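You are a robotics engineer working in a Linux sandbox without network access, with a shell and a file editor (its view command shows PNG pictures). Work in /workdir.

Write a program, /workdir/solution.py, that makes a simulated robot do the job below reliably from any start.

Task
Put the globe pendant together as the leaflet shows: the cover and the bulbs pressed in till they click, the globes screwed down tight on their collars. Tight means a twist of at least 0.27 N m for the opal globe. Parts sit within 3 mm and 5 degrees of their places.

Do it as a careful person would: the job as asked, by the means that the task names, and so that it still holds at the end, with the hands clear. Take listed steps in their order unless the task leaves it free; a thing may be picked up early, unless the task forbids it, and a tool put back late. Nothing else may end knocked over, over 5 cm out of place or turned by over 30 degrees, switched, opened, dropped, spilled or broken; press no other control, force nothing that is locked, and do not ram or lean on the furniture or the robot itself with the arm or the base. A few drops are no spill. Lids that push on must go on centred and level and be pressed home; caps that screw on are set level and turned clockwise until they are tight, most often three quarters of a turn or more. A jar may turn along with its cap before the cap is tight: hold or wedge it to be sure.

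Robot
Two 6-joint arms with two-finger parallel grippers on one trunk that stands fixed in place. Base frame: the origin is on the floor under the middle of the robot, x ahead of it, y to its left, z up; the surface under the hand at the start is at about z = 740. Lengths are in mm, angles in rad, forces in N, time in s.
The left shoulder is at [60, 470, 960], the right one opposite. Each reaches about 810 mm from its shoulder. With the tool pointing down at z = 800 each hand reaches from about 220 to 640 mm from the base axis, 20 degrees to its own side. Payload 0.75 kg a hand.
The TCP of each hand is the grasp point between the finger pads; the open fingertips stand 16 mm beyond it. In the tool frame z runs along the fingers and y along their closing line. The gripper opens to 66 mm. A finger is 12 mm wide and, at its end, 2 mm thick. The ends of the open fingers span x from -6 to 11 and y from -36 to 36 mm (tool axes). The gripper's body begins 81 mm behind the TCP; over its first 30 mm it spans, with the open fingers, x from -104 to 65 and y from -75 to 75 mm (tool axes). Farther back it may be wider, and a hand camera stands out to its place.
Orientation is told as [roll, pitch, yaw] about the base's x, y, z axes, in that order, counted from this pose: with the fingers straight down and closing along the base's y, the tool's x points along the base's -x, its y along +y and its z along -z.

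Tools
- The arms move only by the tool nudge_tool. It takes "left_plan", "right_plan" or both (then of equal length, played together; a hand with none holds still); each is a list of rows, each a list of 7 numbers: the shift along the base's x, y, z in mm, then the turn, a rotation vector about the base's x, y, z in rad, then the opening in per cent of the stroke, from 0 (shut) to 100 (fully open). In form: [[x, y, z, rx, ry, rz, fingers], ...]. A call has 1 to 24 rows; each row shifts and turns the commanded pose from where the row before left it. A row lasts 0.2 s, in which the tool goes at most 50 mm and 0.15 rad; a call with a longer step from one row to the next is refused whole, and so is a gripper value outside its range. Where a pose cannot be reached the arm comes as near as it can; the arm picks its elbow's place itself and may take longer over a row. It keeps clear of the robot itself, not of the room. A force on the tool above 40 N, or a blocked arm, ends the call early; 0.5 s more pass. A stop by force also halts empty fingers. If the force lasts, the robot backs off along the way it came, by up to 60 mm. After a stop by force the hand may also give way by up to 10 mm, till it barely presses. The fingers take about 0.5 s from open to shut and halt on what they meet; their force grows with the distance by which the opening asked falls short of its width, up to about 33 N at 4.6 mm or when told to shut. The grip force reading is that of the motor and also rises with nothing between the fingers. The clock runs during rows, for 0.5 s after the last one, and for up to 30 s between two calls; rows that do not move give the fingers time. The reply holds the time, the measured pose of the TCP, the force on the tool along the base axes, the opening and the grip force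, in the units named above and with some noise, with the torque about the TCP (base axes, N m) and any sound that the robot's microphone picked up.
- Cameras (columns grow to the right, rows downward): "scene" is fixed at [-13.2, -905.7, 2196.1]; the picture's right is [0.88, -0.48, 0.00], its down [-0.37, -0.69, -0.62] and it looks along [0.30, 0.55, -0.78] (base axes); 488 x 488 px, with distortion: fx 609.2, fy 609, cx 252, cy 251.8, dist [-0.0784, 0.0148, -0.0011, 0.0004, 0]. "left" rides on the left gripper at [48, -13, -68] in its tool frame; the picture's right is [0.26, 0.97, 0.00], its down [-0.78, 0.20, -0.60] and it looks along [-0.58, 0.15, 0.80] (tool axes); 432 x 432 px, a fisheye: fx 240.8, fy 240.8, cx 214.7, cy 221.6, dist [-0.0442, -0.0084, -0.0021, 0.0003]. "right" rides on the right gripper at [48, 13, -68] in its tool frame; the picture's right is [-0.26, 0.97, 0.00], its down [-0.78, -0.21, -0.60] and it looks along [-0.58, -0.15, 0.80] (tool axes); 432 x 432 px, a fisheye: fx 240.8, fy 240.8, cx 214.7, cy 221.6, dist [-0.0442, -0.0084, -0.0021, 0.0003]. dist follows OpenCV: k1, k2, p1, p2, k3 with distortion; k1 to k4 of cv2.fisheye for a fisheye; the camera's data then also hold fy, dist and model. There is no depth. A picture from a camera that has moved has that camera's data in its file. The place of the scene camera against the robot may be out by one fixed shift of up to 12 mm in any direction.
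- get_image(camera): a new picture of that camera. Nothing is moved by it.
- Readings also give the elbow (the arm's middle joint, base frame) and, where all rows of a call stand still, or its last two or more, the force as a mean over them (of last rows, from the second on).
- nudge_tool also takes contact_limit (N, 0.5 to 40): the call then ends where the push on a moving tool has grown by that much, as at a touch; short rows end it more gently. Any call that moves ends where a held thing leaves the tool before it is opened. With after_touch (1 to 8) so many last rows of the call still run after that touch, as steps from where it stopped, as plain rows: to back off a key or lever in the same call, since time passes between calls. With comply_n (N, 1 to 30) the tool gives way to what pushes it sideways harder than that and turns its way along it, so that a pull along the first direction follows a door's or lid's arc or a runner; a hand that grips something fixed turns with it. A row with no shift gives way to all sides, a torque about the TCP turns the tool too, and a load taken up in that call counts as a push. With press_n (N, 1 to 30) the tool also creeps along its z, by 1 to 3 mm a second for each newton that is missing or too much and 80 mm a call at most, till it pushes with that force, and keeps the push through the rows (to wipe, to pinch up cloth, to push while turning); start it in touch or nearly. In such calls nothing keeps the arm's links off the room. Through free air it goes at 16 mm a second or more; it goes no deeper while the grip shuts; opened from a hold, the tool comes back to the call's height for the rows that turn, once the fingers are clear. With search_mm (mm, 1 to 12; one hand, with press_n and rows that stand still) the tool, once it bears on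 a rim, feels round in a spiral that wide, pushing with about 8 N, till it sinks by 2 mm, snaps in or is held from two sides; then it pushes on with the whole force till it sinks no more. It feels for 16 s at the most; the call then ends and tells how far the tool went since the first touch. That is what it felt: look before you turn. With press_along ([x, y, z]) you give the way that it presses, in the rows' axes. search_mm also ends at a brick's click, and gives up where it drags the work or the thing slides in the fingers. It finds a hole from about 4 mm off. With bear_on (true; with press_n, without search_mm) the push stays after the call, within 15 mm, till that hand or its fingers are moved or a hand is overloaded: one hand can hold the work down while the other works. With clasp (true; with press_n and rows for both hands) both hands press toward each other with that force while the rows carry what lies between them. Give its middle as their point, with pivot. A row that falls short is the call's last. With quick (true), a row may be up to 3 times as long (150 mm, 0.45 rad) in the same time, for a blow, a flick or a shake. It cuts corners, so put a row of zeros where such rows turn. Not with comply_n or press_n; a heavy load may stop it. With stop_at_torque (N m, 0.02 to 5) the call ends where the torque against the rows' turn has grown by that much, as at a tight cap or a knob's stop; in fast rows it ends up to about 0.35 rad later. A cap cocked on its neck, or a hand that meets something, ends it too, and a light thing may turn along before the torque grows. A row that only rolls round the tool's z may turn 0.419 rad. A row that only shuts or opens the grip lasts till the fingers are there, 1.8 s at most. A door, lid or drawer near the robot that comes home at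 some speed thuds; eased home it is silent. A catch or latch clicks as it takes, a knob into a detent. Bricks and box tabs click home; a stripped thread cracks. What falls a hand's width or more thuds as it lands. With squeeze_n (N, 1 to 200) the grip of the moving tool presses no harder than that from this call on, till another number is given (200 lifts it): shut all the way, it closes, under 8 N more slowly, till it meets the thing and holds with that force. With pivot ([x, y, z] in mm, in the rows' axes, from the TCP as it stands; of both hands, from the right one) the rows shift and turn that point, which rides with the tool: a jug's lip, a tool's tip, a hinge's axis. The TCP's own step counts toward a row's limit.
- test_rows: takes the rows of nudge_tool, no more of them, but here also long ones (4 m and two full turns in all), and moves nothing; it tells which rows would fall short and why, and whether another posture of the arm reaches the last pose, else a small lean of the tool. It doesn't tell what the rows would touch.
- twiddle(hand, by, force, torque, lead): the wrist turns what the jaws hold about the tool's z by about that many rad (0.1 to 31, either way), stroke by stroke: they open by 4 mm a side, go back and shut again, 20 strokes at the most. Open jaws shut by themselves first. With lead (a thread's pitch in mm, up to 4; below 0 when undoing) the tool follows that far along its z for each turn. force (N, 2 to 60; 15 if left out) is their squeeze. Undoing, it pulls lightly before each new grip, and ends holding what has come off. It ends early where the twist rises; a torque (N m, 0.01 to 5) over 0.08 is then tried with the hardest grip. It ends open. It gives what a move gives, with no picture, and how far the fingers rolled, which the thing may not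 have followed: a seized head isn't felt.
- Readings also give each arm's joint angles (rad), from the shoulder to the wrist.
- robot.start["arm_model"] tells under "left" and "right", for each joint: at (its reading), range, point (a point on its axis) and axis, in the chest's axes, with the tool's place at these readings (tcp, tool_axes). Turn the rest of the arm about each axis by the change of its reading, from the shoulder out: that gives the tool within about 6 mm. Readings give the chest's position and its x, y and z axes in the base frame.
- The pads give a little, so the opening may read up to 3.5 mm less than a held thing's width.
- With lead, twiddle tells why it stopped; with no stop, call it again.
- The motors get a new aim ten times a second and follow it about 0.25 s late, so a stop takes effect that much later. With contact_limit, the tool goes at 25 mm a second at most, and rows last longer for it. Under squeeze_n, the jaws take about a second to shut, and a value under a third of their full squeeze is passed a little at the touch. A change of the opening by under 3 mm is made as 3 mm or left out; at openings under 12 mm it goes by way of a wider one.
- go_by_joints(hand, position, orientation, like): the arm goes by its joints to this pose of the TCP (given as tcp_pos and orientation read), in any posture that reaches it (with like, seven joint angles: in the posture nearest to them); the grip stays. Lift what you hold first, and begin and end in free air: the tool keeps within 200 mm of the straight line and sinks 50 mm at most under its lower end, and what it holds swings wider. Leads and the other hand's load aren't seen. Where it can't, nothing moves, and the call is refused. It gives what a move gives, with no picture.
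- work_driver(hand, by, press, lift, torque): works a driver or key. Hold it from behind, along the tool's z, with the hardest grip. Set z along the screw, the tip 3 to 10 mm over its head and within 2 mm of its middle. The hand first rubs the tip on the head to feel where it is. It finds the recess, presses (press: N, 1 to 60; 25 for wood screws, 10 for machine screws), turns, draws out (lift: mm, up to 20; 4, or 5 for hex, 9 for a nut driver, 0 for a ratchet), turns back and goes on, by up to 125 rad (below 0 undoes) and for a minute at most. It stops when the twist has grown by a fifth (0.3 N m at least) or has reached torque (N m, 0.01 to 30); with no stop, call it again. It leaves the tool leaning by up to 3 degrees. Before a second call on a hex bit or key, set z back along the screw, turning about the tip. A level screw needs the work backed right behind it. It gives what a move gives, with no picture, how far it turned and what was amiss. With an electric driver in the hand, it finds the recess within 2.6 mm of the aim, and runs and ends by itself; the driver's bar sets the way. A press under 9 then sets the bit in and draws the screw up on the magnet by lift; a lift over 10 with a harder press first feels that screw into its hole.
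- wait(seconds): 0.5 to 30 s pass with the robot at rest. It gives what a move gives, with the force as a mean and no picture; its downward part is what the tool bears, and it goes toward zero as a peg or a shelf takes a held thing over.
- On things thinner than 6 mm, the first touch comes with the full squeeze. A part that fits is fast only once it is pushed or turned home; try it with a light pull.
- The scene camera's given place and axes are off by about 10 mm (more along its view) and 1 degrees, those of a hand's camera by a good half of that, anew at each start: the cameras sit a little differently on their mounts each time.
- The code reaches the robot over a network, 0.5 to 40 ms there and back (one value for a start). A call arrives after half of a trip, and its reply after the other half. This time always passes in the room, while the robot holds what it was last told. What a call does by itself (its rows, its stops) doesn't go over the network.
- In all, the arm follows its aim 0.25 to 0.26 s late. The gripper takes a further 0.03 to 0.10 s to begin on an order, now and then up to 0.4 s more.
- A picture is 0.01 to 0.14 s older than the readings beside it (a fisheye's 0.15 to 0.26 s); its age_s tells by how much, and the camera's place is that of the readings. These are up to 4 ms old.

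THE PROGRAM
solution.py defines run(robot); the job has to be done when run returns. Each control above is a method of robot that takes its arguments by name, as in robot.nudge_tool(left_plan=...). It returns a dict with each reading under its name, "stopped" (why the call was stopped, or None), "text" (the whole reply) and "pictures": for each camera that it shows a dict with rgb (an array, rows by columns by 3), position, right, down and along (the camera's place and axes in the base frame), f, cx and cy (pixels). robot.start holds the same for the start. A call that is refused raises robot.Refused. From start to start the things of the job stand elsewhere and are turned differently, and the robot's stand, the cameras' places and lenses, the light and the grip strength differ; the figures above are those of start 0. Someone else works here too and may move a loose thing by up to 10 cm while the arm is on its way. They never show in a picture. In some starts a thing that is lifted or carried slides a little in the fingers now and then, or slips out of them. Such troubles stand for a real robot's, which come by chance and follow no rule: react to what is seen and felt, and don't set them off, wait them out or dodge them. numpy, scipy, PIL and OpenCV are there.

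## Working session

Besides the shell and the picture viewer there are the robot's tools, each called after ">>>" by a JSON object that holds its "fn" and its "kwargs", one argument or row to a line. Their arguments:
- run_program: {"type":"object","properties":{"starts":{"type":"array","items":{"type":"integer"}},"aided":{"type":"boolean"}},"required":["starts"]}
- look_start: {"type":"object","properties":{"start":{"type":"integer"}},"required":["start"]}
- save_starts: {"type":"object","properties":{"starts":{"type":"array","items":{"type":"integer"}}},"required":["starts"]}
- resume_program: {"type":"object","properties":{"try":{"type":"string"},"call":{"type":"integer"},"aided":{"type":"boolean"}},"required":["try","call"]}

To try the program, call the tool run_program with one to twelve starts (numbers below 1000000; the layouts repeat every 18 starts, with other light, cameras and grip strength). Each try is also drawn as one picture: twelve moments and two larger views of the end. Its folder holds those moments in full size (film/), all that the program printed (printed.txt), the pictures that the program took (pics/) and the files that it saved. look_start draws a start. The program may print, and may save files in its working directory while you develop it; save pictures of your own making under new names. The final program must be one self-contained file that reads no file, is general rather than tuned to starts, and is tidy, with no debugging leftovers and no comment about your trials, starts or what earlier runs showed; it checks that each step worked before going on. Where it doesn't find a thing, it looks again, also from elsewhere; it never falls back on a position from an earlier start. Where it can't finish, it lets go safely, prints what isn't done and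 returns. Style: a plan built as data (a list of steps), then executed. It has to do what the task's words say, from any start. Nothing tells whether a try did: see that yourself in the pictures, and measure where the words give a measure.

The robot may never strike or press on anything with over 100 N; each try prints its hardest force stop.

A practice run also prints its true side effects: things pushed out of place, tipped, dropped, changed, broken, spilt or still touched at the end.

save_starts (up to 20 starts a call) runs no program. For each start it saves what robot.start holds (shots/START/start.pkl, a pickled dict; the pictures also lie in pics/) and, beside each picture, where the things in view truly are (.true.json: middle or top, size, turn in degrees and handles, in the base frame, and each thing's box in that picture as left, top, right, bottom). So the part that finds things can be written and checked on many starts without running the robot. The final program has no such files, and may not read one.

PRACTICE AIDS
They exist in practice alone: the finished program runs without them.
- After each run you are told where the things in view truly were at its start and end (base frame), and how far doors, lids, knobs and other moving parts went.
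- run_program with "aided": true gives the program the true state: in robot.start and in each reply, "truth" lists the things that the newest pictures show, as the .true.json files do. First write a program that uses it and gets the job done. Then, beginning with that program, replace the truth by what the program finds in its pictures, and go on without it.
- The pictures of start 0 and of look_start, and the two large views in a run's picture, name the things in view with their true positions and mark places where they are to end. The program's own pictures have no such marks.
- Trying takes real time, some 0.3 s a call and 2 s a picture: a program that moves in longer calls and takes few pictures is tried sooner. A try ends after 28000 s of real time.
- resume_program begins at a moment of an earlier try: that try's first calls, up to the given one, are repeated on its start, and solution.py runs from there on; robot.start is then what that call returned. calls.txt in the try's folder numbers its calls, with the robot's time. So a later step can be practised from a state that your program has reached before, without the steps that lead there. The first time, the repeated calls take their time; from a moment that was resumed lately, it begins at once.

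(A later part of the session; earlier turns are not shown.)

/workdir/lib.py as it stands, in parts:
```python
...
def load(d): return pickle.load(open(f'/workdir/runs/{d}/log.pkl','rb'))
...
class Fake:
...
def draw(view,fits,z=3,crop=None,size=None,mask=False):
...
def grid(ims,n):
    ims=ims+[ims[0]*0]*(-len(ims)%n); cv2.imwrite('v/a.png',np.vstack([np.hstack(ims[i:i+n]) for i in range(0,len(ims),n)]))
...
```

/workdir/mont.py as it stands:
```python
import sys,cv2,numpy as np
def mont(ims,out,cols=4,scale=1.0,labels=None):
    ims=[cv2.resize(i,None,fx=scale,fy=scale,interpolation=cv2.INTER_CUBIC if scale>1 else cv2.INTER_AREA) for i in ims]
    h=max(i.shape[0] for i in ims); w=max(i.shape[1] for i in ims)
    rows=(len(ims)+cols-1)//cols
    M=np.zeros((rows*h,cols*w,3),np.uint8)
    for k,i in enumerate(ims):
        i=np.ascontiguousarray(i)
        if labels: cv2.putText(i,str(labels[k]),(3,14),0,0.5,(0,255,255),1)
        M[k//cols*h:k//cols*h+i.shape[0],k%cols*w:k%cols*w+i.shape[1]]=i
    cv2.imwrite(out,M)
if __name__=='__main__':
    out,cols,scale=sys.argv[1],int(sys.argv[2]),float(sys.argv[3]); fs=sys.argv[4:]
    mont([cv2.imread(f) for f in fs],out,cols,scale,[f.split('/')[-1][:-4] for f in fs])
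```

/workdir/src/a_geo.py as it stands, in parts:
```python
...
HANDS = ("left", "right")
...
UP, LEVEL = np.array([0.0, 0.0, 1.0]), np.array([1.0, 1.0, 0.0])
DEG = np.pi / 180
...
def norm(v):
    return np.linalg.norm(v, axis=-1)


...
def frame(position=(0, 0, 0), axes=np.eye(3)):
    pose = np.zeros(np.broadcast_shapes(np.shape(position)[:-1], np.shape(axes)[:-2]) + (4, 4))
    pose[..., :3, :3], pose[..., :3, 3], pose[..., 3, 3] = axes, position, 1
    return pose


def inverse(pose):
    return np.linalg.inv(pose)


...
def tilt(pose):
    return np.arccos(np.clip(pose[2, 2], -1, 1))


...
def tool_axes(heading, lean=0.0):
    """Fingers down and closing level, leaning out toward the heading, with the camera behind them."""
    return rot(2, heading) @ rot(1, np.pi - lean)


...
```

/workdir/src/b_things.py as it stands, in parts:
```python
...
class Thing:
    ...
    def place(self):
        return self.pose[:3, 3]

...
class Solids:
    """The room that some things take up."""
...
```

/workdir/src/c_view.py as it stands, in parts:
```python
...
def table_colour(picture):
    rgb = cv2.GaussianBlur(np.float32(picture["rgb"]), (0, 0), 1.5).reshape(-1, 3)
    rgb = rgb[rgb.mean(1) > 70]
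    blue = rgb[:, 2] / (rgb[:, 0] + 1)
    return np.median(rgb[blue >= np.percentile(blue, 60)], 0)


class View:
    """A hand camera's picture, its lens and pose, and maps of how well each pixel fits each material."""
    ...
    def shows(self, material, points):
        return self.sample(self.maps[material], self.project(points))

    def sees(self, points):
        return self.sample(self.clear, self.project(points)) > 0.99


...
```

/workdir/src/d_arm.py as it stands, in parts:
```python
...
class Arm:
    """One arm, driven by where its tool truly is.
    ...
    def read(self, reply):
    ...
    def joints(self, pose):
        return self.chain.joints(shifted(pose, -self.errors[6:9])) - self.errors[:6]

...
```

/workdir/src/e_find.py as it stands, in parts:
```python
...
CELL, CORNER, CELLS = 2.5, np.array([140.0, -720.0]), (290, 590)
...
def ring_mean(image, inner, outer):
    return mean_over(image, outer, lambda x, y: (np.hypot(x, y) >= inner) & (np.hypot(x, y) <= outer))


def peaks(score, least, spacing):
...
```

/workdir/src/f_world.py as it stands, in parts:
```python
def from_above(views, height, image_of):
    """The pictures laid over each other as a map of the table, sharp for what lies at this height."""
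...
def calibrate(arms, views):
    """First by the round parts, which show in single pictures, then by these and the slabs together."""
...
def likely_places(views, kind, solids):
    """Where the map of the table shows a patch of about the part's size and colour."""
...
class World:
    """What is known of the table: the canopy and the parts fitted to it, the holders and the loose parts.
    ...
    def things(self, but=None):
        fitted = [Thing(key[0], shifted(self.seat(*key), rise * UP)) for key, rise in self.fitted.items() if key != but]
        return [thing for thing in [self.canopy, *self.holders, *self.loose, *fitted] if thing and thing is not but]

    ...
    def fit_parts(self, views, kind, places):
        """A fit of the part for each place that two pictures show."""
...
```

>>> {"fn": "run_program", "kwargs": {
  "starts": [1014,1015,1016,1017,1018]
}}

```text
start 1014: the program ran to its end; ended at 2225 s after 1861 calls; force stops 0; side effects: none; picture: runs/026_start1014/film.png
truly, at the start (base frame, mm): pendant canopy middle [600.0, -45.0, 803.0], turned -94.0 degrees; brass collar middle [326.0, 10.0, 744.0], turned 96.0 degrees; brass collar middle [459.0, 105.0, 744.0], turned -152.0 degrees; brass collar middle [346.0, -139.0, 744.0], turned 79.0 degrees; brass collar middle [226.0, -192.0, 744.0], turned -16.0 degrees; terminal cover middle [432.0, -366.0, 750.0], turned 76.0 degrees; capsule bulb middle [484.0, -487.0, 761.0], turned -154.0 degrees; opal globe middle [643.0, 215.0, 772.0], turned -54.0 degrees; capsule bulb middle [398.0, -250.0, 761.0], turned -169.0 degrees; opal globe middle [340.0, 247.0, 772.0], turned 89.0 degrees; capsule bulb middle [430.0, -158.0, 761.0], turned -2.0 degrees; opal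 globe middle [368.0, 172.0, 772.0], turned -5.0 degrees; capsule bulb middle [491.0, -439.0, 747.0], turned -110.0 degrees; opal globe middle [263.0, 285.0, 772.0], turned 102.0 degrees; bulb holder middle [561.0, -413.0, 750.0], turned -109.0 degrees; globe holder middle [495.0, 260.0, 752.0], turned -90.0 degrees
truly, at the end (base frame, mm): pendant canopy middle [591.0, -47.0, 803.0], turned -93.0 degrees; brass collar middle [595.0, 13.0, 854.0], turned 34.0 degrees; brass collar middle [599.0, 104.0, 819.0], turned 180.0 degrees; brass collar middle [587.0, -107.0, 854.0], turned -141.0 degrees; brass collar middle [582.0, -197.0, 819.0], turned -136.0 degrees; terminal cover middle [591.0, -47.0, 766.0], turned -92.0 degrees; opal globe middle [587.0, -107.0, 891.0], turned -37.0 degrees; opal globe middle [599.0, 103.0, 856.0], turned -66.0 degrees; opal globe middle [582.0, -196.0, 856.0], turned -20.0 degrees; opal globe middle [594.0, 13.0, 891.0], turned 56.0 degrees; bulb holder middle [561.0, -413.0, 750.0], turned -109.0 degrees; globe holder middle [495.0, 260.0, 752.0], turned -90.0 degrees; key case middle [390.0, 850.0, 749.0], turned -85.0 degrees
Globe 1 is tight, at a twist of 0.86 N m.
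Globe 2 is tight, at a twist of 0.66 N m.
Globe 3 is tight, at a twist of 0.52 N m.
Globe 4 is tight, at a twist of 0.51 N m.
The pendant is put together.

start 1015: the program ran to its end; ended at 1948 s after 1567 calls; force stops 0; side effects: none; picture: runs/026_start1015/film.png
truly, at the start (base frame, mm): pendant canopy middle [514.0, -39.0, 803.0], turned -89.0 degrees; brass collar middle [329.0, 184.0, 744.0], turned 5.0 degrees; brass collar middle [615.0, 43.0, 744.0], turned -165.0 degrees; brass collar middle [316.0, -246.0, 744.0], turned 150.0 degrees; brass collar middle [615.0, -347.0, 744.0], turned 36.0 degrees; terminal cover middle [677.0, -241.0, 750.0], turned 34.0 degrees; capsule bulb middle [508.0, -522.0, 761.0], turned -45.0 degrees; opal globe middle [353.0, 259.0, 772.0], turned -130.0 degrees; capsule bulb middle [445.0, -257.0, 761.0], turned 109.0 degrees; opal globe middle [464.0, 395.0, 772.0], turned -8.0 degrees; capsule bulb middle [427.0, -68.0, 761.0], turned -5.0 degrees; opal globe middle [339.0, 13.0, 772.0], turned 16.0 degrees; capsule bulb middle [603.0, -185.0, 761.0], turned -45.0 degrees; opal globe middle [614.0, 323.0, 772.0], turned -83.0 degrees; bulb holder middle [490.0, -370.0, 750.0], turned -90.0 degrees; globe holder middle [495.0, 260.0, 752.0], turned -90.0 degrees
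truly, at the end (base frame, mm): pendant canopy middle [506.0, -37.0, 803.0], turned -88.0 degrees; brass collar middle [500.0, 114.0, 819.0], turned -54.0 degrees; brass collar middle [512.0, -187.0, 819.0], turned 70.0 degrees; brass collar middle [503.0, 22.0, 854.0], turned 16.0 degrees; brass collar middle [508.0, -97.0, 854.0], turned 67.0 degrees; terminal cover middle [506.0, -37.0, 766.0], turned 92.0 degrees; opal globe middle [508.0, -97.0, 891.0], turned -22.0 degrees; opal globe middle [499.0, 113.0, 856.0], turned 91.0 degrees; opal globe middle [512.0, -187.0, 856.0], turned -46.0 degrees; opal globe middle [503.0, 23.0, 891.0], turned -88.0 degrees; bulb holder middle [490.0, -370.0, 750.0], turned -90.0 degrees; globe holder middle [495.0, 260.0, 752.0], turned -90.0 degrees; key case middle [390.0, 850.0, 749.0], turned -85.0 degrees
Globe 1 is tight, at a twist of 0.68 N m.
Globe 2 is tight, at a twist of 0.53 N m.
Globe 3 is tight, at a twist of 0.49 N m.
Globe 4 is tight, at a twist of 0.60 N m.
The pendant is put together.

start 1016: the program ran to its end; ended at 2485 s after 1635 calls; force stops 0; side effects: none; picture: runs/026_start1016/film.png
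truly, at the start (base frame, mm): pendant canopy middle [523.0, 46.0, 803.0], turned -93.0 degrees; brass collar middle [393.0, -68.0, 744.0], turned 164.0 degrees; brass collar middle [323.0, 128.0, 744.0], turned -23.0 degrees; brass collar middle [418.0, -168.0, 744.0], turned 83.0 degrees; brass collar middle [618.0, -291.0, 744.0], turned -84.0 degrees; terminal cover middle [328.0, 41.0, 750.0], turned 54.0 degrees; capsule bulb middle [618.0, -207.0, 761.0], turned -106.0 degrees; opal globe middle [503.0, 505.0, 772.0], turned 2.0 degrees; capsule bulb middle [622.0, -297.0, 761.0], turned 33.0 degrees; opal globe middle [613.0, 418.0, 772.0], turned -166.0 degrees; capsule bulb middle [404.0, -174.0, 770.0], turned -165.0 degrees; opal globe middle [640.0, 128.0, 772.0], turned -114.0 degrees; capsule bulb middle [571.0, -264.0, 748.0], turned -79.0 degrees; opal globe middle [336.0, 338.0, 772.0], turned -99.0 degrees; model tv unit middle [345.0, -900.0, 761.0], turned -90.0 degrees; cream model wall middle [490.0, -945.0, 792.0], turned -90.0 degrees
truly, at the end (base frame, mm): pendant canopy middle [524.0, 46.0, 803.0], turned -93.0 degrees; brass collar middle [515.0, -103.0, 819.0], turned 150.0 degrees; brass collar middle [532.0, 196.0, 819.0], turned 56.0 degrees; brass collar middle [527.0, 105.0, 854.0], turned -167.0 degrees; brass collar middle [520.0, -14.0, 854.0], turned -34.0 degrees; terminal cover middle [524.0, 46.0, 766.0], turned 87.0 degrees; capsule bulb middle [515.0, -104.0, 844.0], turned -94.0 degrees; opal globe middle [503.0, 505.0, 772.0], turned 2.0 degrees; capsule bulb middle [533.0, 196.0, 844.0], turned 88.0 degrees; opal globe middle [613.0, 418.0, 772.0], turned -166.0 degrees; capsule bulb middle [520.0, -14.0,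 879.0], turned 89.0 degrees; opal globe middle [640.0, 128.0, 772.0], turned -114.0 degrees; capsule bulb middle [323.0, -323.0, 761.0], turned -39.0 degrees; opal globe middle [336.0, 338.0, 772.0], turned -99.0 degrees; globe holder middle [485.0, 400.0, 752.0], turned -97.0 degrees; bulb holder middle [504.0, -268.0, 750.0], turned -92.0 degrees
While trying to press the cover on: things round a cover have moved.
While trying to set collar 3 on: things round a bulb have moved.
While trying to set collar 3 on: things round a collar have moved.
While trying to set collar 4 on: things round a bulb have moved.
While trying to press bulb 4 in: the bulb has shifted too far in the fingers.
While trying to press bulb 4 in: no bulb was found.
While trying to press bulb 4 in: no bulb was found.
While trying to press bulb 4 in: no bulb was found.
While trying to press bulb 4 in: no bulb was found.
While trying to press bulb 4 in: no bulb was found.
While trying to press bulb 4 in: no bulb was found.
While trying to press bulb 4 in: no bulb was found.
While trying to press bulb 4 in: no bulb was found.
While trying to press bulb 4 in: no bulb was found.
Not done: press bulb 4 in; set globe 1 on; screw globe 1 tight; set globe 2 on; screw globe 2 tight; set globe 3 on; screw globe 3 tight; set globe 4 on; screw globe 4 tight.

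start 1017: the program ran to its end; ended at 1972 s after 1538 calls; force stops 0; side effects: none; picture: runs/026_start1017/film.png
truly, at the start (base frame, mm): pendant canopy middle [522.0, 113.0, 803.0], turned -88.0 degrees; brass collar middle [735.0, 348.0, 744.0], turned -157.0 degrees; brass collar middle [380.0, 82.0, 744.0], turned -7.0 degrees; brass collar middle [251.0, 95.0, 744.0], turned -137.0 degrees; brass collar middle [311.0, -179.0, 744.0], turned -132.0 degrees; terminal cover middle [623.0, 66.0, 750.0], turned -24.0 degrees; capsule bulb middle [389.0, -296.0, 761.0], turned -65.0 degrees; opal globe middle [408.0, 361.0, 786.0], turned 78.0 degrees; capsule bulb middle [549.0, -289.0, 761.0], turned -28.0 degrees; opal globe middle [411.0, 178.0, 772.0], turned 166.0 degrees; capsule bulb middle [511.0, -353.0, 761.0], turned 165.0 degrees; opal globe middle [632.0, 313.0, 772.0], turned 179.0 degrees; capsule bulb middle [570.0, -200.0, 761.0], turned -73.0 degrees; opal globe middle [511.0, 421.0, 786.0], turned 16.0 degrees; bulb holder middle [490.0, -220.0, 750.0], turned -90.0 degrees; globe holder middle [450.0, 412.0, 752.0], turned -85.0 degrees
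truly, at the end (base frame, mm): pendant canopy middle [462.0, 113.0, 803.0], turned -88.0 degrees; brass collar middle [457.0, 263.0, 819.0], turned -125.0 degrees; brass collar middle [460.0, 173.0, 854.0], turned 11.0 degrees; brass collar middle [463.0, 54.0, 854.0], turned -45.0 degrees; brass collar middle [466.0, -37.0, 819.0], turned 148.0 degrees; terminal cover middle [462.0, 113.0, 766.0], turned -89.0 degrees; opal globe middle [463.0, 53.0, 891.0], turned -175.0 degrees; opal globe middle [466.0, -37.0, 856.0], turned 172.0 degrees; opal globe middle [460.0, 173.0, 891.0], turned 121.0 degrees; opal globe middle [457.0, 263.0, 856.0], turned 102.0 degrees; globe holder middle [450.0, 412.0, 752.0], turned -85.0 degrees; bulb holder middle [490.0, -220.0, 750.0], turned -90.0 degrees; model tv unit middle [345.0, -850.0, 761.0], turned -90.0 degrees
Globe 1 is tight, at a twist of 0.61 N m.
Globe 2 is tight, at a twist of 0.68 N m.
Globe 3 is tight, at a twist of 0.57 N m.
Globe 4 is tight, at a twist of 0.72 N m.
The pendant is put together.

start 1018: the program ran to its end; ended at 2752 s after 2031 calls; force stops 0; side effects: none; picture: runs/026_start1018/film.png
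truly, at the start (base frame, mm): pendant canopy middle [520.0, -50.0, 803.0], turned -90.0 degrees; brass collar middle [687.0, 213.0, 744.0], turned -142.0 degrees; brass collar middle [270.0, -65.0, 744.0], turned 101.0 degrees; brass collar middle [616.0, -65.0, 744.0], turned 90.0 degrees; brass collar middle [413.0, -255.0, 744.0], turned 69.0 degrees; terminal cover middle [608.0, -178.0, 750.0], turned -89.0 degrees; capsule bulb middle [390.0, -404.0, 761.0], turned -4.0 degrees; opal globe middle [418.0, 398.0, 772.0], turned -5.0 degrees; capsule bulb middle [519.0, -522.0, 761.0], turned -27.0 degrees; opal globe middle [522.0, 390.0, 772.0], turned -160.0 degrees; capsule bulb middle [445.0, -289.0, 747.0], turned 60.0 degrees; opal globe middle [410.0, 105.0, 769.0], turned 174.0 degrees; capsule bulb middle [422.0, -431.0, 761.0], turned 26.0 degrees; opal globe middle [391.0, 47.0, 772.0], turned 143.0 degrees; bulb holder middle [511.0, -356.0, 750.0], turned -106.0 degrees; globe holder middle [495.0, 260.0, 752.0], turned -90.0 degrees
truly, at the end (base frame, mm): pendant canopy middle [468.0, -52.0, 803.0], turned -90.0 degrees; brass collar middle [468.0, 97.0, 819.0], turned -114.0 degrees; brass collar middle [468.0, -112.0, 854.0], turned 75.0 degrees; brass collar middle [468.0, -202.0, 819.0], turned -174.0 degrees; brass collar middle [468.0, 8.0, 854.0], turned -30.0 degrees; terminal cover middle [468.0, -52.0, 766.0], turned -90.0 degrees; opal globe middle [468.0, 98.0, 856.0], turned -166.0 degrees; opal globe middle [468.0, 8.0, 891.0], turned 25.0 degrees; opal globe middle [467.0, -202.0, 856.0], turned 63.0 degrees; opal globe middle [468.0, -112.0, 891.0], turned 123.0 degrees; bulb holder middle [511.0, -356.0, 750.0], turned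 -106.0 degrees; globe holder middle [495.0, 260.0, 752.0], turned -90.0 degrees; key case middle [390.0, 850.0, 749.0], turned -85.0 degrees
While trying to bring the other parts within reach: the right arm was stopped in row 5 (right hand): the held thing left the tool; the commanded pose is now the measured one.
While trying to set collar 1 on: the right arm was stopped in row 5 (right hand): the held thing left the tool; the commanded pose is now the measured one.
While trying to set collar 3 on: the right arm was stopped in row 4 (right hand): the held thing left the tool; the commanded pose is now the measured one.
While trying to press bulb 1 in: the bulb did not go in.
While trying to press bulb 1 in: things round a bulb have moved.
Globe 1 is tight, at a twist of 0.60 N m.
Globe 2 is tight, at a twist of 0.63 N m.
Globe 3 is tight, at a twist of 0.52 N m.
Globe 4 is tight, at a twist of 0.61 N m.
The pendant is put together.
```

```bash
cd /workdir && ls runs/026_start1016 && ls runs/026_start1016/pics | tail -8 && ls runs/026_start1016/pics | wc -l && cat runs/026_start1016/pics/$(ls runs/026_start1016/pics | grep json | tail -1); grep -c . runs/026_start1016/calls.txt; tail -3 runs/026_start1016/calls.txt | cut -c1-400; cat lib.py; cat tcv.py
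```

```text
calls.txt
film
film.png
pics
printed.txt
solution.py
980_left.json
980_left.png
984_left.json
984_left.png
994_right.json
994_right.png
997_right.json
997_right.png
780
{"position": [422.3, -70.6, 815.7], "right": [-0.6582, -0.7209, 0.2167], "down": [-0.04, 0.321, 0.9462], "along": [-0.7517, 0.6142, -0.24], "f": 240.8, "cx": 214.7, "cy": 221.6, "fy": 240.8, "dist": [-0.0442, -0.0084, -0.0021, 0.0003], "model": "fisheye", "age_s": 0.218}1635
1633 2475.0 s nudge_tool
1634 2479.9 s nudge_tool
1635 2484.9 s nudge_tool
import pickle,sys,glob,time,json,os
EVENTS=[]
def note(*a): pass
def mark(*a): pass
def true(*a): return ''
for _f in sorted(glob.glob('/workdir/src/[a-y]_*.py')):
    exec(compile(open(_f).read(),_f,'exec'))
from mont import mont
np.set_printoptions(precision=1,suppress=True,linewidth=180)
KIND={'pendant canopy':'canopy','globe holder':'globe holder','brass collar':'collar','bulb holder':'bulb holder','opal globe':'globe','terminal cover':'cover','capsule bulb':'bulb'}
def load(d): return pickle.load(open(f'/workdir/runs/{d}/log.pkl','rb'))
def events(d): return pickle.load(open(f'/workdir/runs/{d}/events.pkl','rb'))
def pics(L):
    for i,(n,kw,r,_) in enumerate(L):
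        if 'clock' in r: last=r
        if n=='get_image': yield i,kw['camera'],r['pictures'][kw['camera']],last
def truths(L):
    T={}
    for n,kw,r,_ in L:
        for t in r.get('truth',[]): T[(t['name'],tuple(t['centre']))]=t
    return list(T.values())
class Fake:
    class Refused(Exception): pass
    def __init__(s,start): s.start=start
def arms(L): return {h:Arm(Fake(L[0][2]),h) for h in HANDS}
def views(L,A,sel=None):
    out=[]
    for i,h,p,last in pics(L):
        if sel is not None and i not in sel: continue
        A[h].read(last); v=View(p,A[h]); v.i=i; v.truth=last.get('truth'); out.append(v)
    return out
def draw(view,fits,z=3,crop=None,size=None,mask=False):
    im=view.rgb[...,::-1].copy()
    if mask: im[view.clear<.5,2]//=2; im[view.clear<.5,2]+=90
    im=cv2.resize(im,None,fx=z,fy=z,interpolation=cv2.INTER_CUBIC)
    allp=[]
    for f in fits:
        o=0
        for v,a in zip(f.views,f.marks):
            if v is view:
                allp.append(a)
                for k,p in enumerate(a):
                    c=[(255,0,255),(0,0,255),(0,200,0)][f.state[o+k]]
                    cv2.circle(im,tuple(np.round(((p+.5)*z-.5)*4).astype(int)),6,c,-1,cv2.LINE_AA,2)
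            o+=len(a)
    if crop and allp:
        P=np.clip(np.concatenate(allp),0,431); c=(P.min(0)+P.max(0))/2; r=(P.max(0)-P.min(0)).max()/2+crop
        im=cv2.getRectSubPix(im,(int(2*r*z),)*2,tuple(map(float,c*z)))
    if size: im=cv2.resize(im,(size,size),interpolation=cv2.INTER_AREA)
    return im
def align(P,Q):
    P,Q=np.array(P),np.array(Q); a,b=P[:,:2]-P[:,:2].mean(0),Q[:,:2]-Q[:,:2].mean(0)
    th=np.arctan2((a[:,0]*b[:,1]-a[:,1]*b[:,0]).sum(),(a*b).sum()); R=rot(2,th)
    return frame(np.r_[(Q.mean(0)-R@P.mean(0))[:2],0],R)
def tnear(TR,kind,p): return min([t for t in TR if KIND.get(t['name'])==kind],key=lambda t:norm(np.array(t['centre'][:2])-p[:2]))
def surveyed(s):
    L=load(f'008_start{s}'); A=arms(L)
    for a,e in zip(A.values(),pickle.load(open(f'/workdir/runs/008_start{s}/err.pkl','rb'))): a.errors=e
    return list(A.values()),views(L,A),truths(L)
def world(s):
    TH,bare=pickle.load(open(f'/workdir/runs/008_start{s}/world.pkl','rb')); W=World(); TH=[Thing(*t) for t in TH]
    W.canopy,W.holders,W.loose,W.bare=TH[0],TH[1:3],TH[3:],bare; return W
def moved(d):
    L=load(d); seen={}
    for i,(n,kw,r,_) in enumerate(L):
        for t in r.get('truth') or []:
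            if KIND.get(t['name']) in FOOT and all(norm(np.subtract(t['centre'],c))>4 for c in seen.get(t['name'],[])):
                seen.setdefault(t['name'],[]).append(t['centre'])
                if i>70: print(i,n,t['name'],t['centre'],t['tilt'],[(e[2].get('left_tcp_pos'),e[2].get('right_tcp_pos')) for e in L[i-1:i+1]])
def replay(d):
    L=load(d); E=events(d); A=arms(L); w=[e for e in E if e[0]=='world'][0]
    for a,e in zip(A.values(),w[2]): a.errors=e
    W=World(); TH=[Thing(*t) for t in w[3]]; W.canopy=TH[0]; W.holders=[t for t in TH if 'holder' in t.kind]; W.loose=[t for t in TH if t.kind in FOOT]; W.bare=w[4]
    return L,E,A,W
def crop(v,p,mm,size):
    r=v.focal[0]*mm/norm(p-v.eye); c=v.project(p); M=np.array([[2*r/size,0,c[0]-r],[0,2*r/size,c[1]-r]])
    return cv2.warpAffine(v.rgb[...,::-1].copy(),M,(size,size),flags=cv2.INTER_CUBIC|cv2.WARP_INVERSE_MAP)
def replay(d,call=0):
    L=load(d); E=events(d); A=arms(L); ws=[e for e in E if e[0]=='world']; w=([e for e in ws if e[1]<=call] or ws[:1])[-1]
    for a,e in zip(A.values(),w[2]): a.errors=e
    W=World(); TH=[Thing(*t) for t in w[3]]; W.canopy=TH[0]; W.holders=[t for t in TH if 'holder' in t.kind]; W.fitted=dict.fromkeys(w[5],0) if len(w)>5 else {}
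    W.loose=[t for t in TH[:len(TH)-len(W.fitted)] if t.kind in FOOT]; W.bare=w[4]
    return L,E,A,W
def at(run,c):
    L,E,A,W=replay(run,c); v=views(L,A,[c-1])[0]
    cs=[e for e in E if e[0]=='canopy' and e[1]<=c-1]
    if cs:
        e=cs[-1]; v.things=[Thing(*t) for t in e[4]]; v.canopy=e[3]
    hs=[e for e in E if e[0]=='held' and e[1]==c-1]
    if hs: v.held=Thing(hs[0][2],hs[0][3]); v.newheld=hs[0][4]
    return v,W
def grid(ims,n):
    ims=ims+[ims[0]*0]*(-len(ims)%n); cv2.imwrite('v/a.png',np.vstack([np.hstack(ims[i:i+n]) for i in range(0,len(ims),n)]))
def sv(f):
    L,w=pickle.load(open(f,'rb')); A=arms(L)
    for a,e in zip(A.values(),w[2]): a.errors=e
    W=World(); TH=[Thing(*t) for t in w[3]]; W.canopy=TH[0]; W.holders=[t for t in TH if 'holder' in t.kind]; W.fitted=dict.fromkeys(w[5],0) if len(w)>5 else {}
    W.loose=[t for t in TH[:len(TH)-len(W.fitted)] if t.kind in FOOT]; W.bare=w[4]
    return views(L,A),W,truths(L[1:])
def helds(kind):
    for r,j,k,pose,err,(st,a,b) in pickle.load(open('held.pkl','rb')):
        if k!=kind: continue
        L=[('start',{},st,0),a,b]; A=arms(L)
        for arm,e in zip(A.values(),err): arm.errors=e
        v=views(L,A)[0]; T=[t for t in (a[2].get('truth') or [])+(b[2].get('truth') or []) if KIND.get(t['name'])==kind]
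        if not T: continue
        P=v.arm.pose@pose; t=min(T,key=lambda t:norm(P[:3,3]-t['centre']))
        if norm(P[:3,3]-t['centre'])<15: yield r,j,v,P,t
def insp(g):
    A=arms(g['L'])
    for a,e in zip(A.values(),g['w'][2]): a.errors=e
    V=views(g['L'],A); TH=[Thing(*t) for t in g['w'][3]]
    if g['c']: TH[0]=Thing('canopy',frame([*g['c'][3][:2,3],740],rot(2,bearing(g['c'][3][:,0]))))
    off=(TH[0].place-tnear(g['truth'],'canopy',TH[0].place)['centre'])*LEVEL if any('canopy' in t['name'] for t in g['truth']) else 0
    old=min([t for t in TH if t.kind==g['kind']],key=lambda t:norm(t.place-g['p']))
    part=Thing(g['kind'],frame(g['p'],old.pose[:3,:3] if norm(old.place-g['p'])<14 else np.eye(3)))
    TH=[t for t in TH if t.kind not in FOOT]+[Thing(KIND[t['name']],frame(np.add(t['centre'],off))) for t in g['truth'] if KIND.get(t['name']) in FOOT and norm(np.add(t['centre'],off)-g['p'])>14]
    T=None
    if 'held' in g:
        grip,hs=g['held']; a=A[hs[0][2]]; a.read(grip[2]); P0=a.pose
        for pose,e,_ in hs:
            a.read(e[2]); P=a.pose@pose; ts=[t for t in e[2].get('truth') or [] if KIND.get(t['name'])==g['kind'] and norm(P[:3,3]-t['centre'])<15 and t['tilt']<15]
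            if ts and norm((P0@pose)[:3,3]-g['p'])<8:
                k=round(wrap(ts[0]['yaw']*DEG-bearing(P[:,0]),np.pi)/(np.pi/2)); T=P0@pose@frame(axes=rot(2,k*np.pi/2)); break
    if g['tt']<5: T=frame(g['p'],rot(2,g['ty']*DEG))
    return V,part,TH,T,norm(old.place-g['p'])<14
from lib import *
fs=sorted(sum([glob.glob('sv/%s*.pkl'%p) for p in os.environ.get('P','0').split()],[]))[int(sys.argv[1])::2]
for f in fs:
    V,W,T=sv(f); old=list(W.loose); t0=time.time(); W.read(V); o=''
    can=tnear(T,'canopy',W.canopy.place); off=(W.canopy.place-can['centre'])*LEVEL
    def d(p):
        t=tnear(T,p.kind,p.place); return f' {p.kind}{p.place.round()} s{p.sure:.2f} t{tilt(p.pose)/DEG:.0f} (err {norm(p.place-off-t["centre"]):.0f} t{t["tilt"]:.0f})'
    same=lambda a,b: a.kind==b.kind and norm(a.place-b.place)<2.5 and abs(tilt(a.pose)-tilt(b.pose))<.2
    o+=''.join('\n    -'+d(p) for p in old if not any(same(p,q) for q in W.loose))
    o+=''.join('\n    +'+d(p) for p in W.loose if not any(same(p,q) for q in old))
    o+=''.join('\n    BAD'+d(p) for p in W.loose if any(same(p,q) for q in old) and norm(p.place-off-tnear(T,p.kind,p.place)['centre'])>9)
    o+=''.join(f' short of {k}' for k in FOOT if sum(p.kind==k for p in W.loose)<len(W.vacant(k)))
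    print(f[3:-4],'%.0fs'%(time.time()-t0),o,flush=True)
```

View /workdir/runs/026_start1016/film.png

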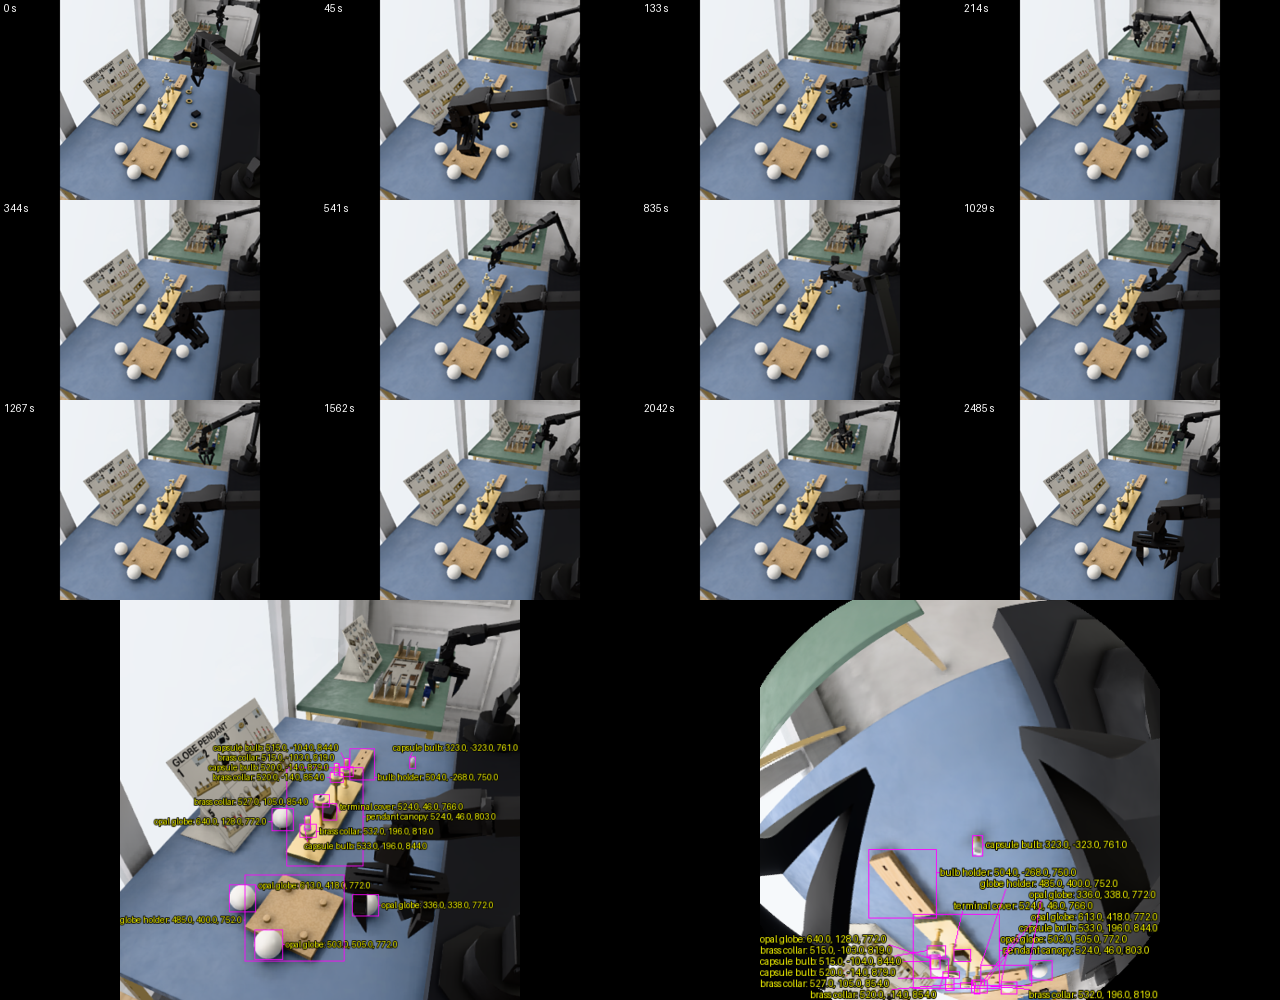

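>>> {"fn": "save_starts", "kwargs": {
  "starts": [1014,1015,1016,1017,1018]
}}

```text
shots/1014: start.pkl, pics/000_scene.true.json, pics/000_right.true.json, pics/000_left.true.json
shots/1015: start.pkl, pics/000_scene.true.json, pics/000_right.true.json, pics/000_left.true.json
shots/1016: start.pkl, pics/000_scene.true.json, pics/000_right.true.json, pics/000_left.true.json
shots/1017: start.pkl, pics/000_scene.true.json, pics/000_right.true.json, pics/000_left.true.json
shots/1018: start.pkl, pics/000_scene.true.json, pics/000_right.true.json, pics/000_left.true.json
```

```bash
cd /workdir && ls runs/026_start1016/pics | grep png | sort -n | tr '\n' ' ' | sed 's/\.png//g; s/_left/L/g; s/_right/R/g' | cut -c1-3000
```

```text
000L 000R 000_scene 007L 011L 014L 018L 022L 025L 029L 033L 037L 040L 046R 050R 053R 057R 061R 064R 068R 072R 076R 079R 084L 089L 096L 100L 103L 107L 110L 113L 117L 120L 124L 127L 132R 135R 138R 142R 145R 148R 152R 155R 159R 162R 167L 171L 184L 187L 190L 214R 218R 231R 234R 237R 254R 261L 265L 279L 282L 285L 302L 309R 313R 324L 327L 330L 333L 337L 340L 343L 346L 349L 352L 358R 361R 364R 367R 370R 374R 377R 380R 383R 386R 390R 394R 401L 404L 407L 411L 414L 417L 420L 423L 426L 429L 434R 437R 440R 443R 446R 449R 452R 455R 459R 462R 466R 469R 476R 479R 484R 487R 494R 497R 502R 506R 520R 524R 553R 556R 560R 576R 579R 582R 598R 604L 607L 615R 619R 624R 628R 641R 644R 656R 661L 665L 668L 671L 674L 677L 680L 683L 686L 689L 693R 696R 699R 703R 706R 709R 712R 715R 718R 721R 724R 728R 742R 746R 749R 766R 771R 775R 782R 785R 790R 794R 808R 811R 814R 838L 841L 850R 854R 862L 866L 878L 881L 884L 905L 909L 918R 921R 929L 933L 947L 951L 977L 980L 984L 994R 997R 1004R 1007R 1013R 1017R 1032R 1035R 1038R 1060R 1064R 1070R 1073R 1079R 1083R 1095R 1099R 1104R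 1119R 1125L 1128L 1131L 1134L 1137L 1140L 1143L 1146L 1149L 1152L 1157R 1160R 1163R 1166R 1169R 1172R 1175R 1178R 1181R 1184R 1189L 1192L 1195L 1198L 1201L 1205L 1208L 1211L 1214L 1217L 1222R 1225R 1228R 1231R 1234R 1237R 1240R 1243R 1246R 1249R 1254L 1257L 1260L 1263L 1266L 1269L 1272L 1275L 1278L 1281L 1285R 1288R 1291R 1294R 1297R 1300R 1303R 1306R 1309R 1312R 1317L 1320L 1323L 1326L 1329L 1332L 1335L 1338L 1341L 1344L 1348R 1351R 1354R 1357R 1360R 1363R 1366R 1369R 1372R 1375R 1380L 1383L 1390L 1393L 1396L 1399L 1402L 1405L 1408L 1411L 1414L 1417L 1421R 1424R 1427R 1430R 1433R 1436R 1439R 1442R 1446R 1449R 1454L 1457L 1460L 1463L 1466L 1469L 1472L 1475L 1478L 1481L 1486R 1489R 1492R 1495R 1498R 1501R 1504R 1507R 1511R 1514R 1518L 1521L 1524L 1527L 1530L 1533L 1536L 1539L 1542L 1545L 1549R 1552R 1555R 1558R 1561R 1564R 1567R 1570R 1573R 1576R 1581L 1584L 1587L 1590L 1593L 1596L 1599L 1602L 1605L 1608L 1612R 1615R 1618R 1621R 1624R 1627R 1630R 1633R 1636R 1639R 1643L 1646L 1649L 1652L 1656L 1659L 1662L 1665L 1668L 1671L 1675R 1678R 1681R 1684R 1687R 1690R 1693R 1696R 1699R 1702R 
```

```bash
cd /workdir && cat >> lib.py <<'EOF'
def ufiles(run): return sorted([f[:-4] for f in glob.glob(f'runs/{run}/pics/*.png') if '/000_' not in f],key=lambda f:int(os.path.basename(f).split('_')[0]))
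def uviews(run,A,lo,hi,width=66):
    st=pickle.load(open('shots/%s/start.pkl'%run.split('start')[1],'rb')); out=[]
    cam=lambda p: frame(p['position'],Rotation.from_matrix(np.column_stack([p['right'],p['down'],p['along']])).as_matrix())
    for f in ufiles(run):
        i,h=os.path.basename(f).split('_')
        if not lo<=int(i)<=hi: continue
        T=frame(st[h+'_tcp_pos'],Rotation.from_euler('xyz',st[h+'_orientation']).as_matrix()@tool_axes(0)); M=inverse(T)@cam(st['pictures'][h])
        p=json.load(open(f+'.json')); p['rgb']=cv2.imread(f+'.png')[...,::-1].copy()
        A[h].q=A[h].chain.joints(cam(p)@inverse(M)); A[h].width=width; v=View(p,A[h]); v.i=int(i); out.append(v)
    return out
def uarms(run):
    st=pickle.load(open('shots/%s/start.pkl'%run.split('start')[1],'rb')); A={h:Arm(Fake(st),h) for h in HANDS}; f=f'runs/{run}/err.pkl'
    if not os.path.exists(f):
        V=uviews(run,A,1,int(os.path.basename(ufiles(run)[19]).split('_')[0])); calibrate(list(A.values()),V); pickle.dump([a.errors for a in A.values()],open(f,'wb'))
    for a,e in zip(A.values(),pickle.load(open(f,'rb'))): a.errors=e
    return A
EOF
cat > u1.py <<'EOF'
from lib import *
run='026_start1016'; A=uarms(run); print([a.errors*np.r_[[1/DEG]*6,[1]*6,[1/DEG]*3] for a in A.values()])
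V=uviews(run,A,1125,1184); W=World(); W.fitted={('cover',0):0,**{('collar',n):0 for n in range(4)}}
W.read(V); print([(t.kind[:3],t.place.round().tolist(),round(float(t.sure),2)) for t in W.things()[:3]+W.loose], W.spare)
W.fitted|={('bulb',n):0 for n in range(3)}
W.read(V); print([(t.kind[:3],t.place.round().tolist(),round(float(t.sure),2)) for t in W.things()], W.spare)
P=likely_places(V,'bulb',Solids(W.things())); print(np.array(P))
F=list(W.fit_parts(V,'bulb',[p for p in P if norm(p-[323,-323,761])<40]+[np.array([323,-323,761.])]))
for f in F: print(f.place,tilt(f.pose)/DEG,f.sure,f.support,f.seen,len(f.views))
grid([draw(v,[f],z=8,crop=10,size=200) for f in F for v in f.views],7)
EOF
python3 u1.py
```

```text
[array([ 1.9, -0.5, -0. , -4.3,  0.9,  0.8,  2.5,  0.1, -3.1,  2.5,  1.3,  2. , -0.1, -0. ,  0.2]), array([  0.2,  -0.1,  -0.8,  -0. ,  -1. ,  -1.8,  -2.5,  -0.1,  -7.9, -11.5,   4.7,   0.6,   0.4,   0.1,   0.2])]Traceback (most recent call last):
  File "/workdir/u1.py", line 4, in <module>
    W.read(V); print([(t.kind[:3],t.place.round().tolist(),round(float(t.sure),2)) for t in W.things()[:3]+W.loose], W.spare)
    ~~~~~~^^^
  File "/workdir/src/f_world.py", line 170, in read
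    (self.canopy, *self.holders), self.loose = self.find_slabs(views), []
                                               ~~~~~~~~~~~~~~~^^^^^^^
  File "/workdir/src/f_world.py", line 156, in find_slabs
    guesses += [thing.pose for thing in self.things() if thing.kind == kind]
                                        ~~~~~~~~~~~^^
  File "/workdir/src/f_world.py", line 99, in things
    fitted = [Thing(key[0], shifted(self.seat(*key), rise * UP)) for key, rise in self.fitted.items() if key != but]
                                    ~~~~~~~~~^^^^^^
  File "/workdir/src/f_world.py", line 93, in seat
    return self.canopy.pose @ frame(SEATS[kind][number])
           ^^^^^^^^^^^^^^^^
AttributeError: 'NoneType' object has no attribute 'pose'
```

```bash
cd /workdir && sed -i "s/W=World(); W.fitted={/W=World(); W.read(uviews(run,A,1,79)); print([(t.kind[:3],t.place.round().tolist(),round(float(t.sure),2)) for t in W.things()]); W.fitted={/" u1.py && python3 u1.py
```

```text
[array([ 1.9, -0.5, -0. , -4.3,  0.9,  0.8,  2.5,  0.1, -3.1,  2.5,  1.3,  2. , -0.1, -0. ,  0.2]), array([  0.2,  -0.1,  -0.8,  -0. ,  -1. ,  -1.8,  -2.5,  -0.1,  -7.9, -11.5,   4.7,   0.6,   0.4,   0.1,   0.2])]
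[('can', [527.0, 48.0, 740.0], 0.66), ('glo', [486.0, 402.0, 740.0], 0.84), ('bul', [510.0, -266.0, 740.0], 0.85), ('glo', [503.0, 506.0, 778.0], 0.82), ('glo', [338.0, 338.0, 774.0], 0.81), ('glo', [614.0, 420.0, 777.0], 0.76), ('glo', [643.0, 130.0, 774.0], 0.66), ('cov', [332.0, 41.0, 750.0], 0.9), ('col', [398.0, -67.0, 744.0], 0.93), ('col', [326.0, 128.0, 744.0], 0.85), ('col', [624.0, -288.0, 744.0], 0.85), ('col', [423.0, -167.0, 744.0], 0.8), ('bul', [624.0, -204.0, 761.0], 0.72), ('bul', [409.0, -172.0, 770.0], 0.62), ('bul', [583.0, -261.0, 748.0], 0.61)]
[('can', [527.0, 48.0, 740.0], 0.57), ('glo', [486.0, 401.0, 740.0], 0.87), ('bul', [511.0, -265.0, 740.0], 0.89), ('glo', [504.0, 506.0, 778.0], 0.84), ('glo', [613.0, 420.0, 777.0], 0.84), ('glo', [643.0, 130.0, 774.0], 0.74), ('glo', [338.0, 339.0, 774.0], 0.61)] {'globe': [], 'cover': [], 'collar': [], 'bulb': []}
[('can', [527.0, 48.0, 740.0], 0.6), ('glo', [486.0, 401.0, 740.0], 0.87), ('bul', [511.0, -265.0, 740.0], 0.89), ('glo', [504.0, 506.0, 778.0], 0.84), ('glo', [613.0, 420.0, 777.0], 0.84), ('glo', [643.0, 130.0, 774.0], 0.74), ('glo', [338.0, 339.0, 774.0], 0.61), ('cov', [527.0, 48.0, 766.0], 1.0), ('col', [520.0, -102.0, 819.0], 1.0), ('col', [535.0, 197.0, 820.0], 1.0), ('col', [524.0, -12.0, 854.0], 1.0), ('col', [530.0, 107.0, 855.0], 1.0), ('bul', [520.0, -102.0, 844.0], 1.0), ('bul', [535.0, 197.0, 844.0], 1.0), ('bul', [524.0, -12.0, 879.0], 1.0)] {'globe': [], 'cover': [], 'collar': [], 'bulb': []}
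[[ 675.   642.5  782. ]
 [ 745.   215.   782. ]
 [ 812.5  632.5  798. ]
 [ 535.    52.5  790. ]
 [ 745.    40.   798. ]
 [ 862.5  650.   774. ]
 [ 510.  -100.   766. ]
 [ 420.   485.   766. ]
 [ 560.    40.   766. ]
 [ 730.  -122.5  790. ]
 [ 492.5 -185.   766. ]
 [ 510.  -197.5  766. ]
 [ 837.5  637.5  790. ]
 [ 525.   502.5  750. ]
 [ 725.   632.5  798. ]
 [ 522.5  -22.5  798. ]]
[ 329.6 -321.5  755.1] 4.190827236367561 0.6879699248120301 0.7593360995850622 0.8033333333333333 6
```

View /workdir/v/a.png

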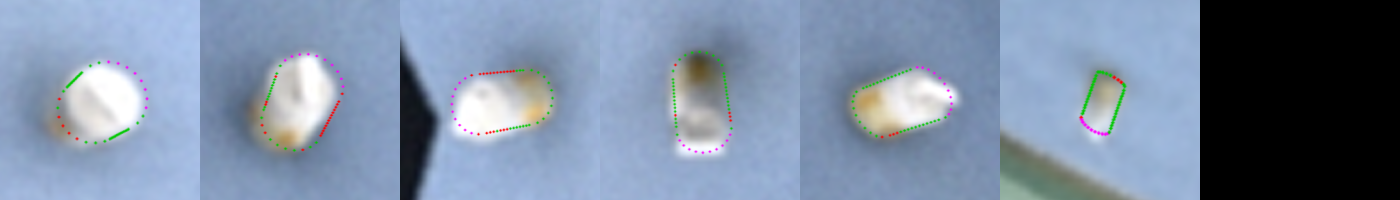

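```bash
cd /workdir && cat > u2.py <<'EOF'
from lib import *
run='026_start1016'; A=uarms(run); print([a.table_colour for a in A.values()])
V=uviews(run,A,1125,1184); p=np.array([329,-321.5,761]); c=tuple(np.int32(np.round((p[:2]-CORNER)/CELL)))
np.set_printoptions(precision=2)
for h in range(10,60,8):
    image = from_above(V, h, lambda view: np.dstack([view.colour, view.maps["thing"]])); core=ring_mean(image,0,5); sc=1.5*core[...,3]**3*norm(core-ring_mean(image,10,15))
    w=np.s_[c[0]-4:c[0]+5,c[1]-4:c[1]+5]; print(h,sc[w].max(),core[w][...,3].max(),len(peaks(sc,.15,9)))
ims=[]
for v in V[10:]:
    print(v.i,v.sees(p),norm(v.eye-p).round(),v.shows('thing',p+np.outer([-10,-5,0,5,10,15],UP)),v.shows('warm',p+np.outer([-10,-5,0,5,10,15],UP))/1.5)
    ims.append(cv2.resize(draw(v,[],z=1,mask=True),(380,380)))
cv2.imwrite('v/b.png',np.vstack([np.hstack(ims[:5]),np.hstack(ims[5:])]))
EOF
python3 u2.py
```

```text
[array([105.4, 127.1, 156.1], dtype=float32), array([112.4, 133.7, 124.6], dtype=float32)]
10 0.06309901 0.41167694 220
18 0.012387124 0.27296266 187
26 0.005273126 0.19941694 188
34 0.00141388 0.11826755 184
42 0.00066507055 0.09333314 185
50 0.00016627862 0.07292083 179
58 6.437845e-05 0.055479225 178
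1157 True 338.0 [0.5  0.   0.01 0.17 0.13 0.05] [0.18 0.04 0.07 0.11 0.11 0.09]
1160 False 425.0 [0. 0. 0. 0. 0. 0.] [0.41 0.41 0.53 0.46 0.44 0.4 ]
1163 False 355.0 [0. 0. 0. 0. 0. 0.] [0.05 0.11 0.14 0.15 0.05 0.1 ]
1166 True 314.0 [0.02 0.04 0.13 0.15 0.13 0.09] [0.08 0.09 0.11 0.11 0.11 0.1 ]
1169 False 336.0 [0. 0. 0. 0. 0. 0.] [0. 0. 0. 0. 0. 0.]
1172 True 353.0 [0.42 0.11 0.1  0.16 0.15 0.08] [0.16 0.1  0.1  0.11 0.11 0.1 ]
1175 False 365.0 [0. 0. 0. 0. 0. 0.] [0. 0. 0. 0. 0. 0.]
1178 False 357.0 [0. 0. 0. 0. 0. 0.] [0.19 0.16 0.08 0.14 0.2  0.15]
1181 True 302.0 [0.14 0.14 0.12 0.13 0.13 0.08] [0.11 0.11 0.1  0.11 0.11 0.1 ]
1184 True 287.0 [0.18 0.14 0.11 0.09 0.08 0.09] [0.12 0.11 0.1  0.1  0.1  0.1 ]
```

```bash
cd /workdir && cat > u3.py <<'EOF'
from lib import *
ims=[]
for d in sorted(glob.glob('shots/*'),key=lambda d:int(d.split('/')[1])):
    st=pickle.load(open(d+'/start.pkl','rb'))
    cs=[table_colour(st['pictures'][h]) for h in HANDS]
    print(d[6:],*[(c.round().tolist(),round(float(np.log(c[2]/c[0])),2),np.round(st[h+'_tcp_pos']).tolist()) for c,h in zip(cs,HANDS)])
    if int(d[6:]) in (1016,8,1017,9): ims+=[cv2.resize(st['pictures'][h]['rgb'][...,::-1],(300,300)) for h in HANDS]
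grid(ims,4)
EOF
python3 u3.py
```

```text
0 ([142.0, 179.0, 221.0], 0.44, [329.0, 128.0, 985.0]) ([152.0, 184.0, 224.0], 0.39, [359.0, -213.0, 994.0])
1 ([93.0, 116.0, 145.0], 0.44, [364.0, 205.0, 1028.0]) ([127.0, 151.0, 182.0], 0.36, [321.0, -146.0, 1032.0])
2 ([95.0, 118.0, 148.0], 0.44, [333.0, 118.0, 1039.0]) ([107.0, 128.0, 154.0], 0.37, [324.0, -139.0, 1023.0])
3 ([121.0, 145.0, 178.0], 0.39, [351.0, 227.0, 1073.0]) ([114.0, 139.0, 169.0], 0.39, [347.0, -58.0, 961.0])
4 ([103.0, 129.0, 160.0], 0.44, [276.0, 83.0, 1061.0]) ([104.0, 129.0, 161.0], 0.44, [399.0, -230.0, 990.0])
5 ([114.0, 133.0, 160.0], 0.34, [331.0, 122.0, 1032.0]) ([131.0, 149.0, 172.0], 0.27, [367.0, -200.0, 1022.0])
6 ([129.0, 147.0, 174.0], 0.3, [352.0, 12.0, 960.0]) ([158.0, 179.0, 215.0], 0.31, [378.0, -271.0, 1008.0])
7 ([107.0, 135.0, 167.0], 0.44, [346.0, 62.0, 1005.0]) ([95.0, 113.0, 136.0], 0.37, [445.0, -332.0, 1016.0])
8 ([104.0, 125.0, 154.0], 0.4, [329.0, 127.0, 1024.0]) ([108.0, 121.0, 143.0], 0.28, [367.0, -199.0, 1038.0])
9 ([116.0, 139.0, 169.0], 0.38, [333.0, 117.0, 1004.0]) ([105.0, 128.0, 160.0], 0.42, [368.0, -198.0, 1039.0])
10 ([88.0, 107.0, 130.0], 0.39, [282.0, 64.0, 1055.0]) ([96.0, 115.0, 141.0], 0.39, [303.0, -182.0, 1088.0])
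11 ([144.0, 169.0, 205.0], 0.35, [324.0, 140.0, 1033.0]) ([97.0, 118.0, 146.0], 0.4, [335.0, -110.0, 1031.0])
12 ([105.0, 124.0, 157.0], 0.4, [320.0, 150.0, 1034.0]) ([120.0, 144.0, 175.0], 0.38, [265.0, -115.0, 1067.0])
13 ([132.0, 157.0, 191.0], 0.37, [324.0, 140.0, 1024.0]) ([113.0, 134.0, 164.0], 0.38, [268.0, -108.0, 1062.0])
14 ([151.0, 171.0, 203.0], 0.29, [286.0, 32.0, 1053.0]) ([142.0, 168.0, 203.0], 0.36, [370.0, -332.0, 997.0])
15 ([131.0, 156.0, 186.0], 0.35, [344.0, 77.0, 1009.0]) ([116.0, 137.0, 166.0], 0.36, [410.0, -276.0, 1008.0])
16 ([118.0, 132.0, 158.0], 0.3, [365.0, 662.0, 950.0]) ([106.0, 127.0, 155.0], 0.39, [307.0, -175.0, 1070.0])
17 ([143.0, 165.0, 198.0], 0.32, [344.0, 77.0, 1022.0]) ([126.0, 152.0, 186.0], 0.39, [368.0, -251.0, 1020.0])
1014 ([116.0, 136.0, 164.0], 0.34, [350.0, 33.0, 961.0]) ([92.0, 112.0, 140.0], 0.43, [417.0, -300.0, 1002.0])
1015 ([104.0, 123.0, 149.0], 0.36, [280.0, 67.0, 1054.0]) ([104.0, 125.0, 155.0], 0.4, [362.0, -208.0, 1040.0])
1016 ([105.0, 127.0, 156.0], 0.39, [335.0, 110.0, 1028.0]) ([112.0, 134.0, 125.0], 0.1, [318.0, -724.0, 1028.0])
1017 ([93.0, 116.0, 151.0], 0.49, [328.0, 130.0, 1032.0]) ([95.0, 111.0, 137.0], 0.36, [274.0, -92.0, 1081.0])
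1018 ([99.0, 118.0, 143.0], 0.37, [280.0, 71.0, 1058.0]) ([122.0, 140.0, 168.0], 0.32, [388.0, -298.0, 1066.0])
```

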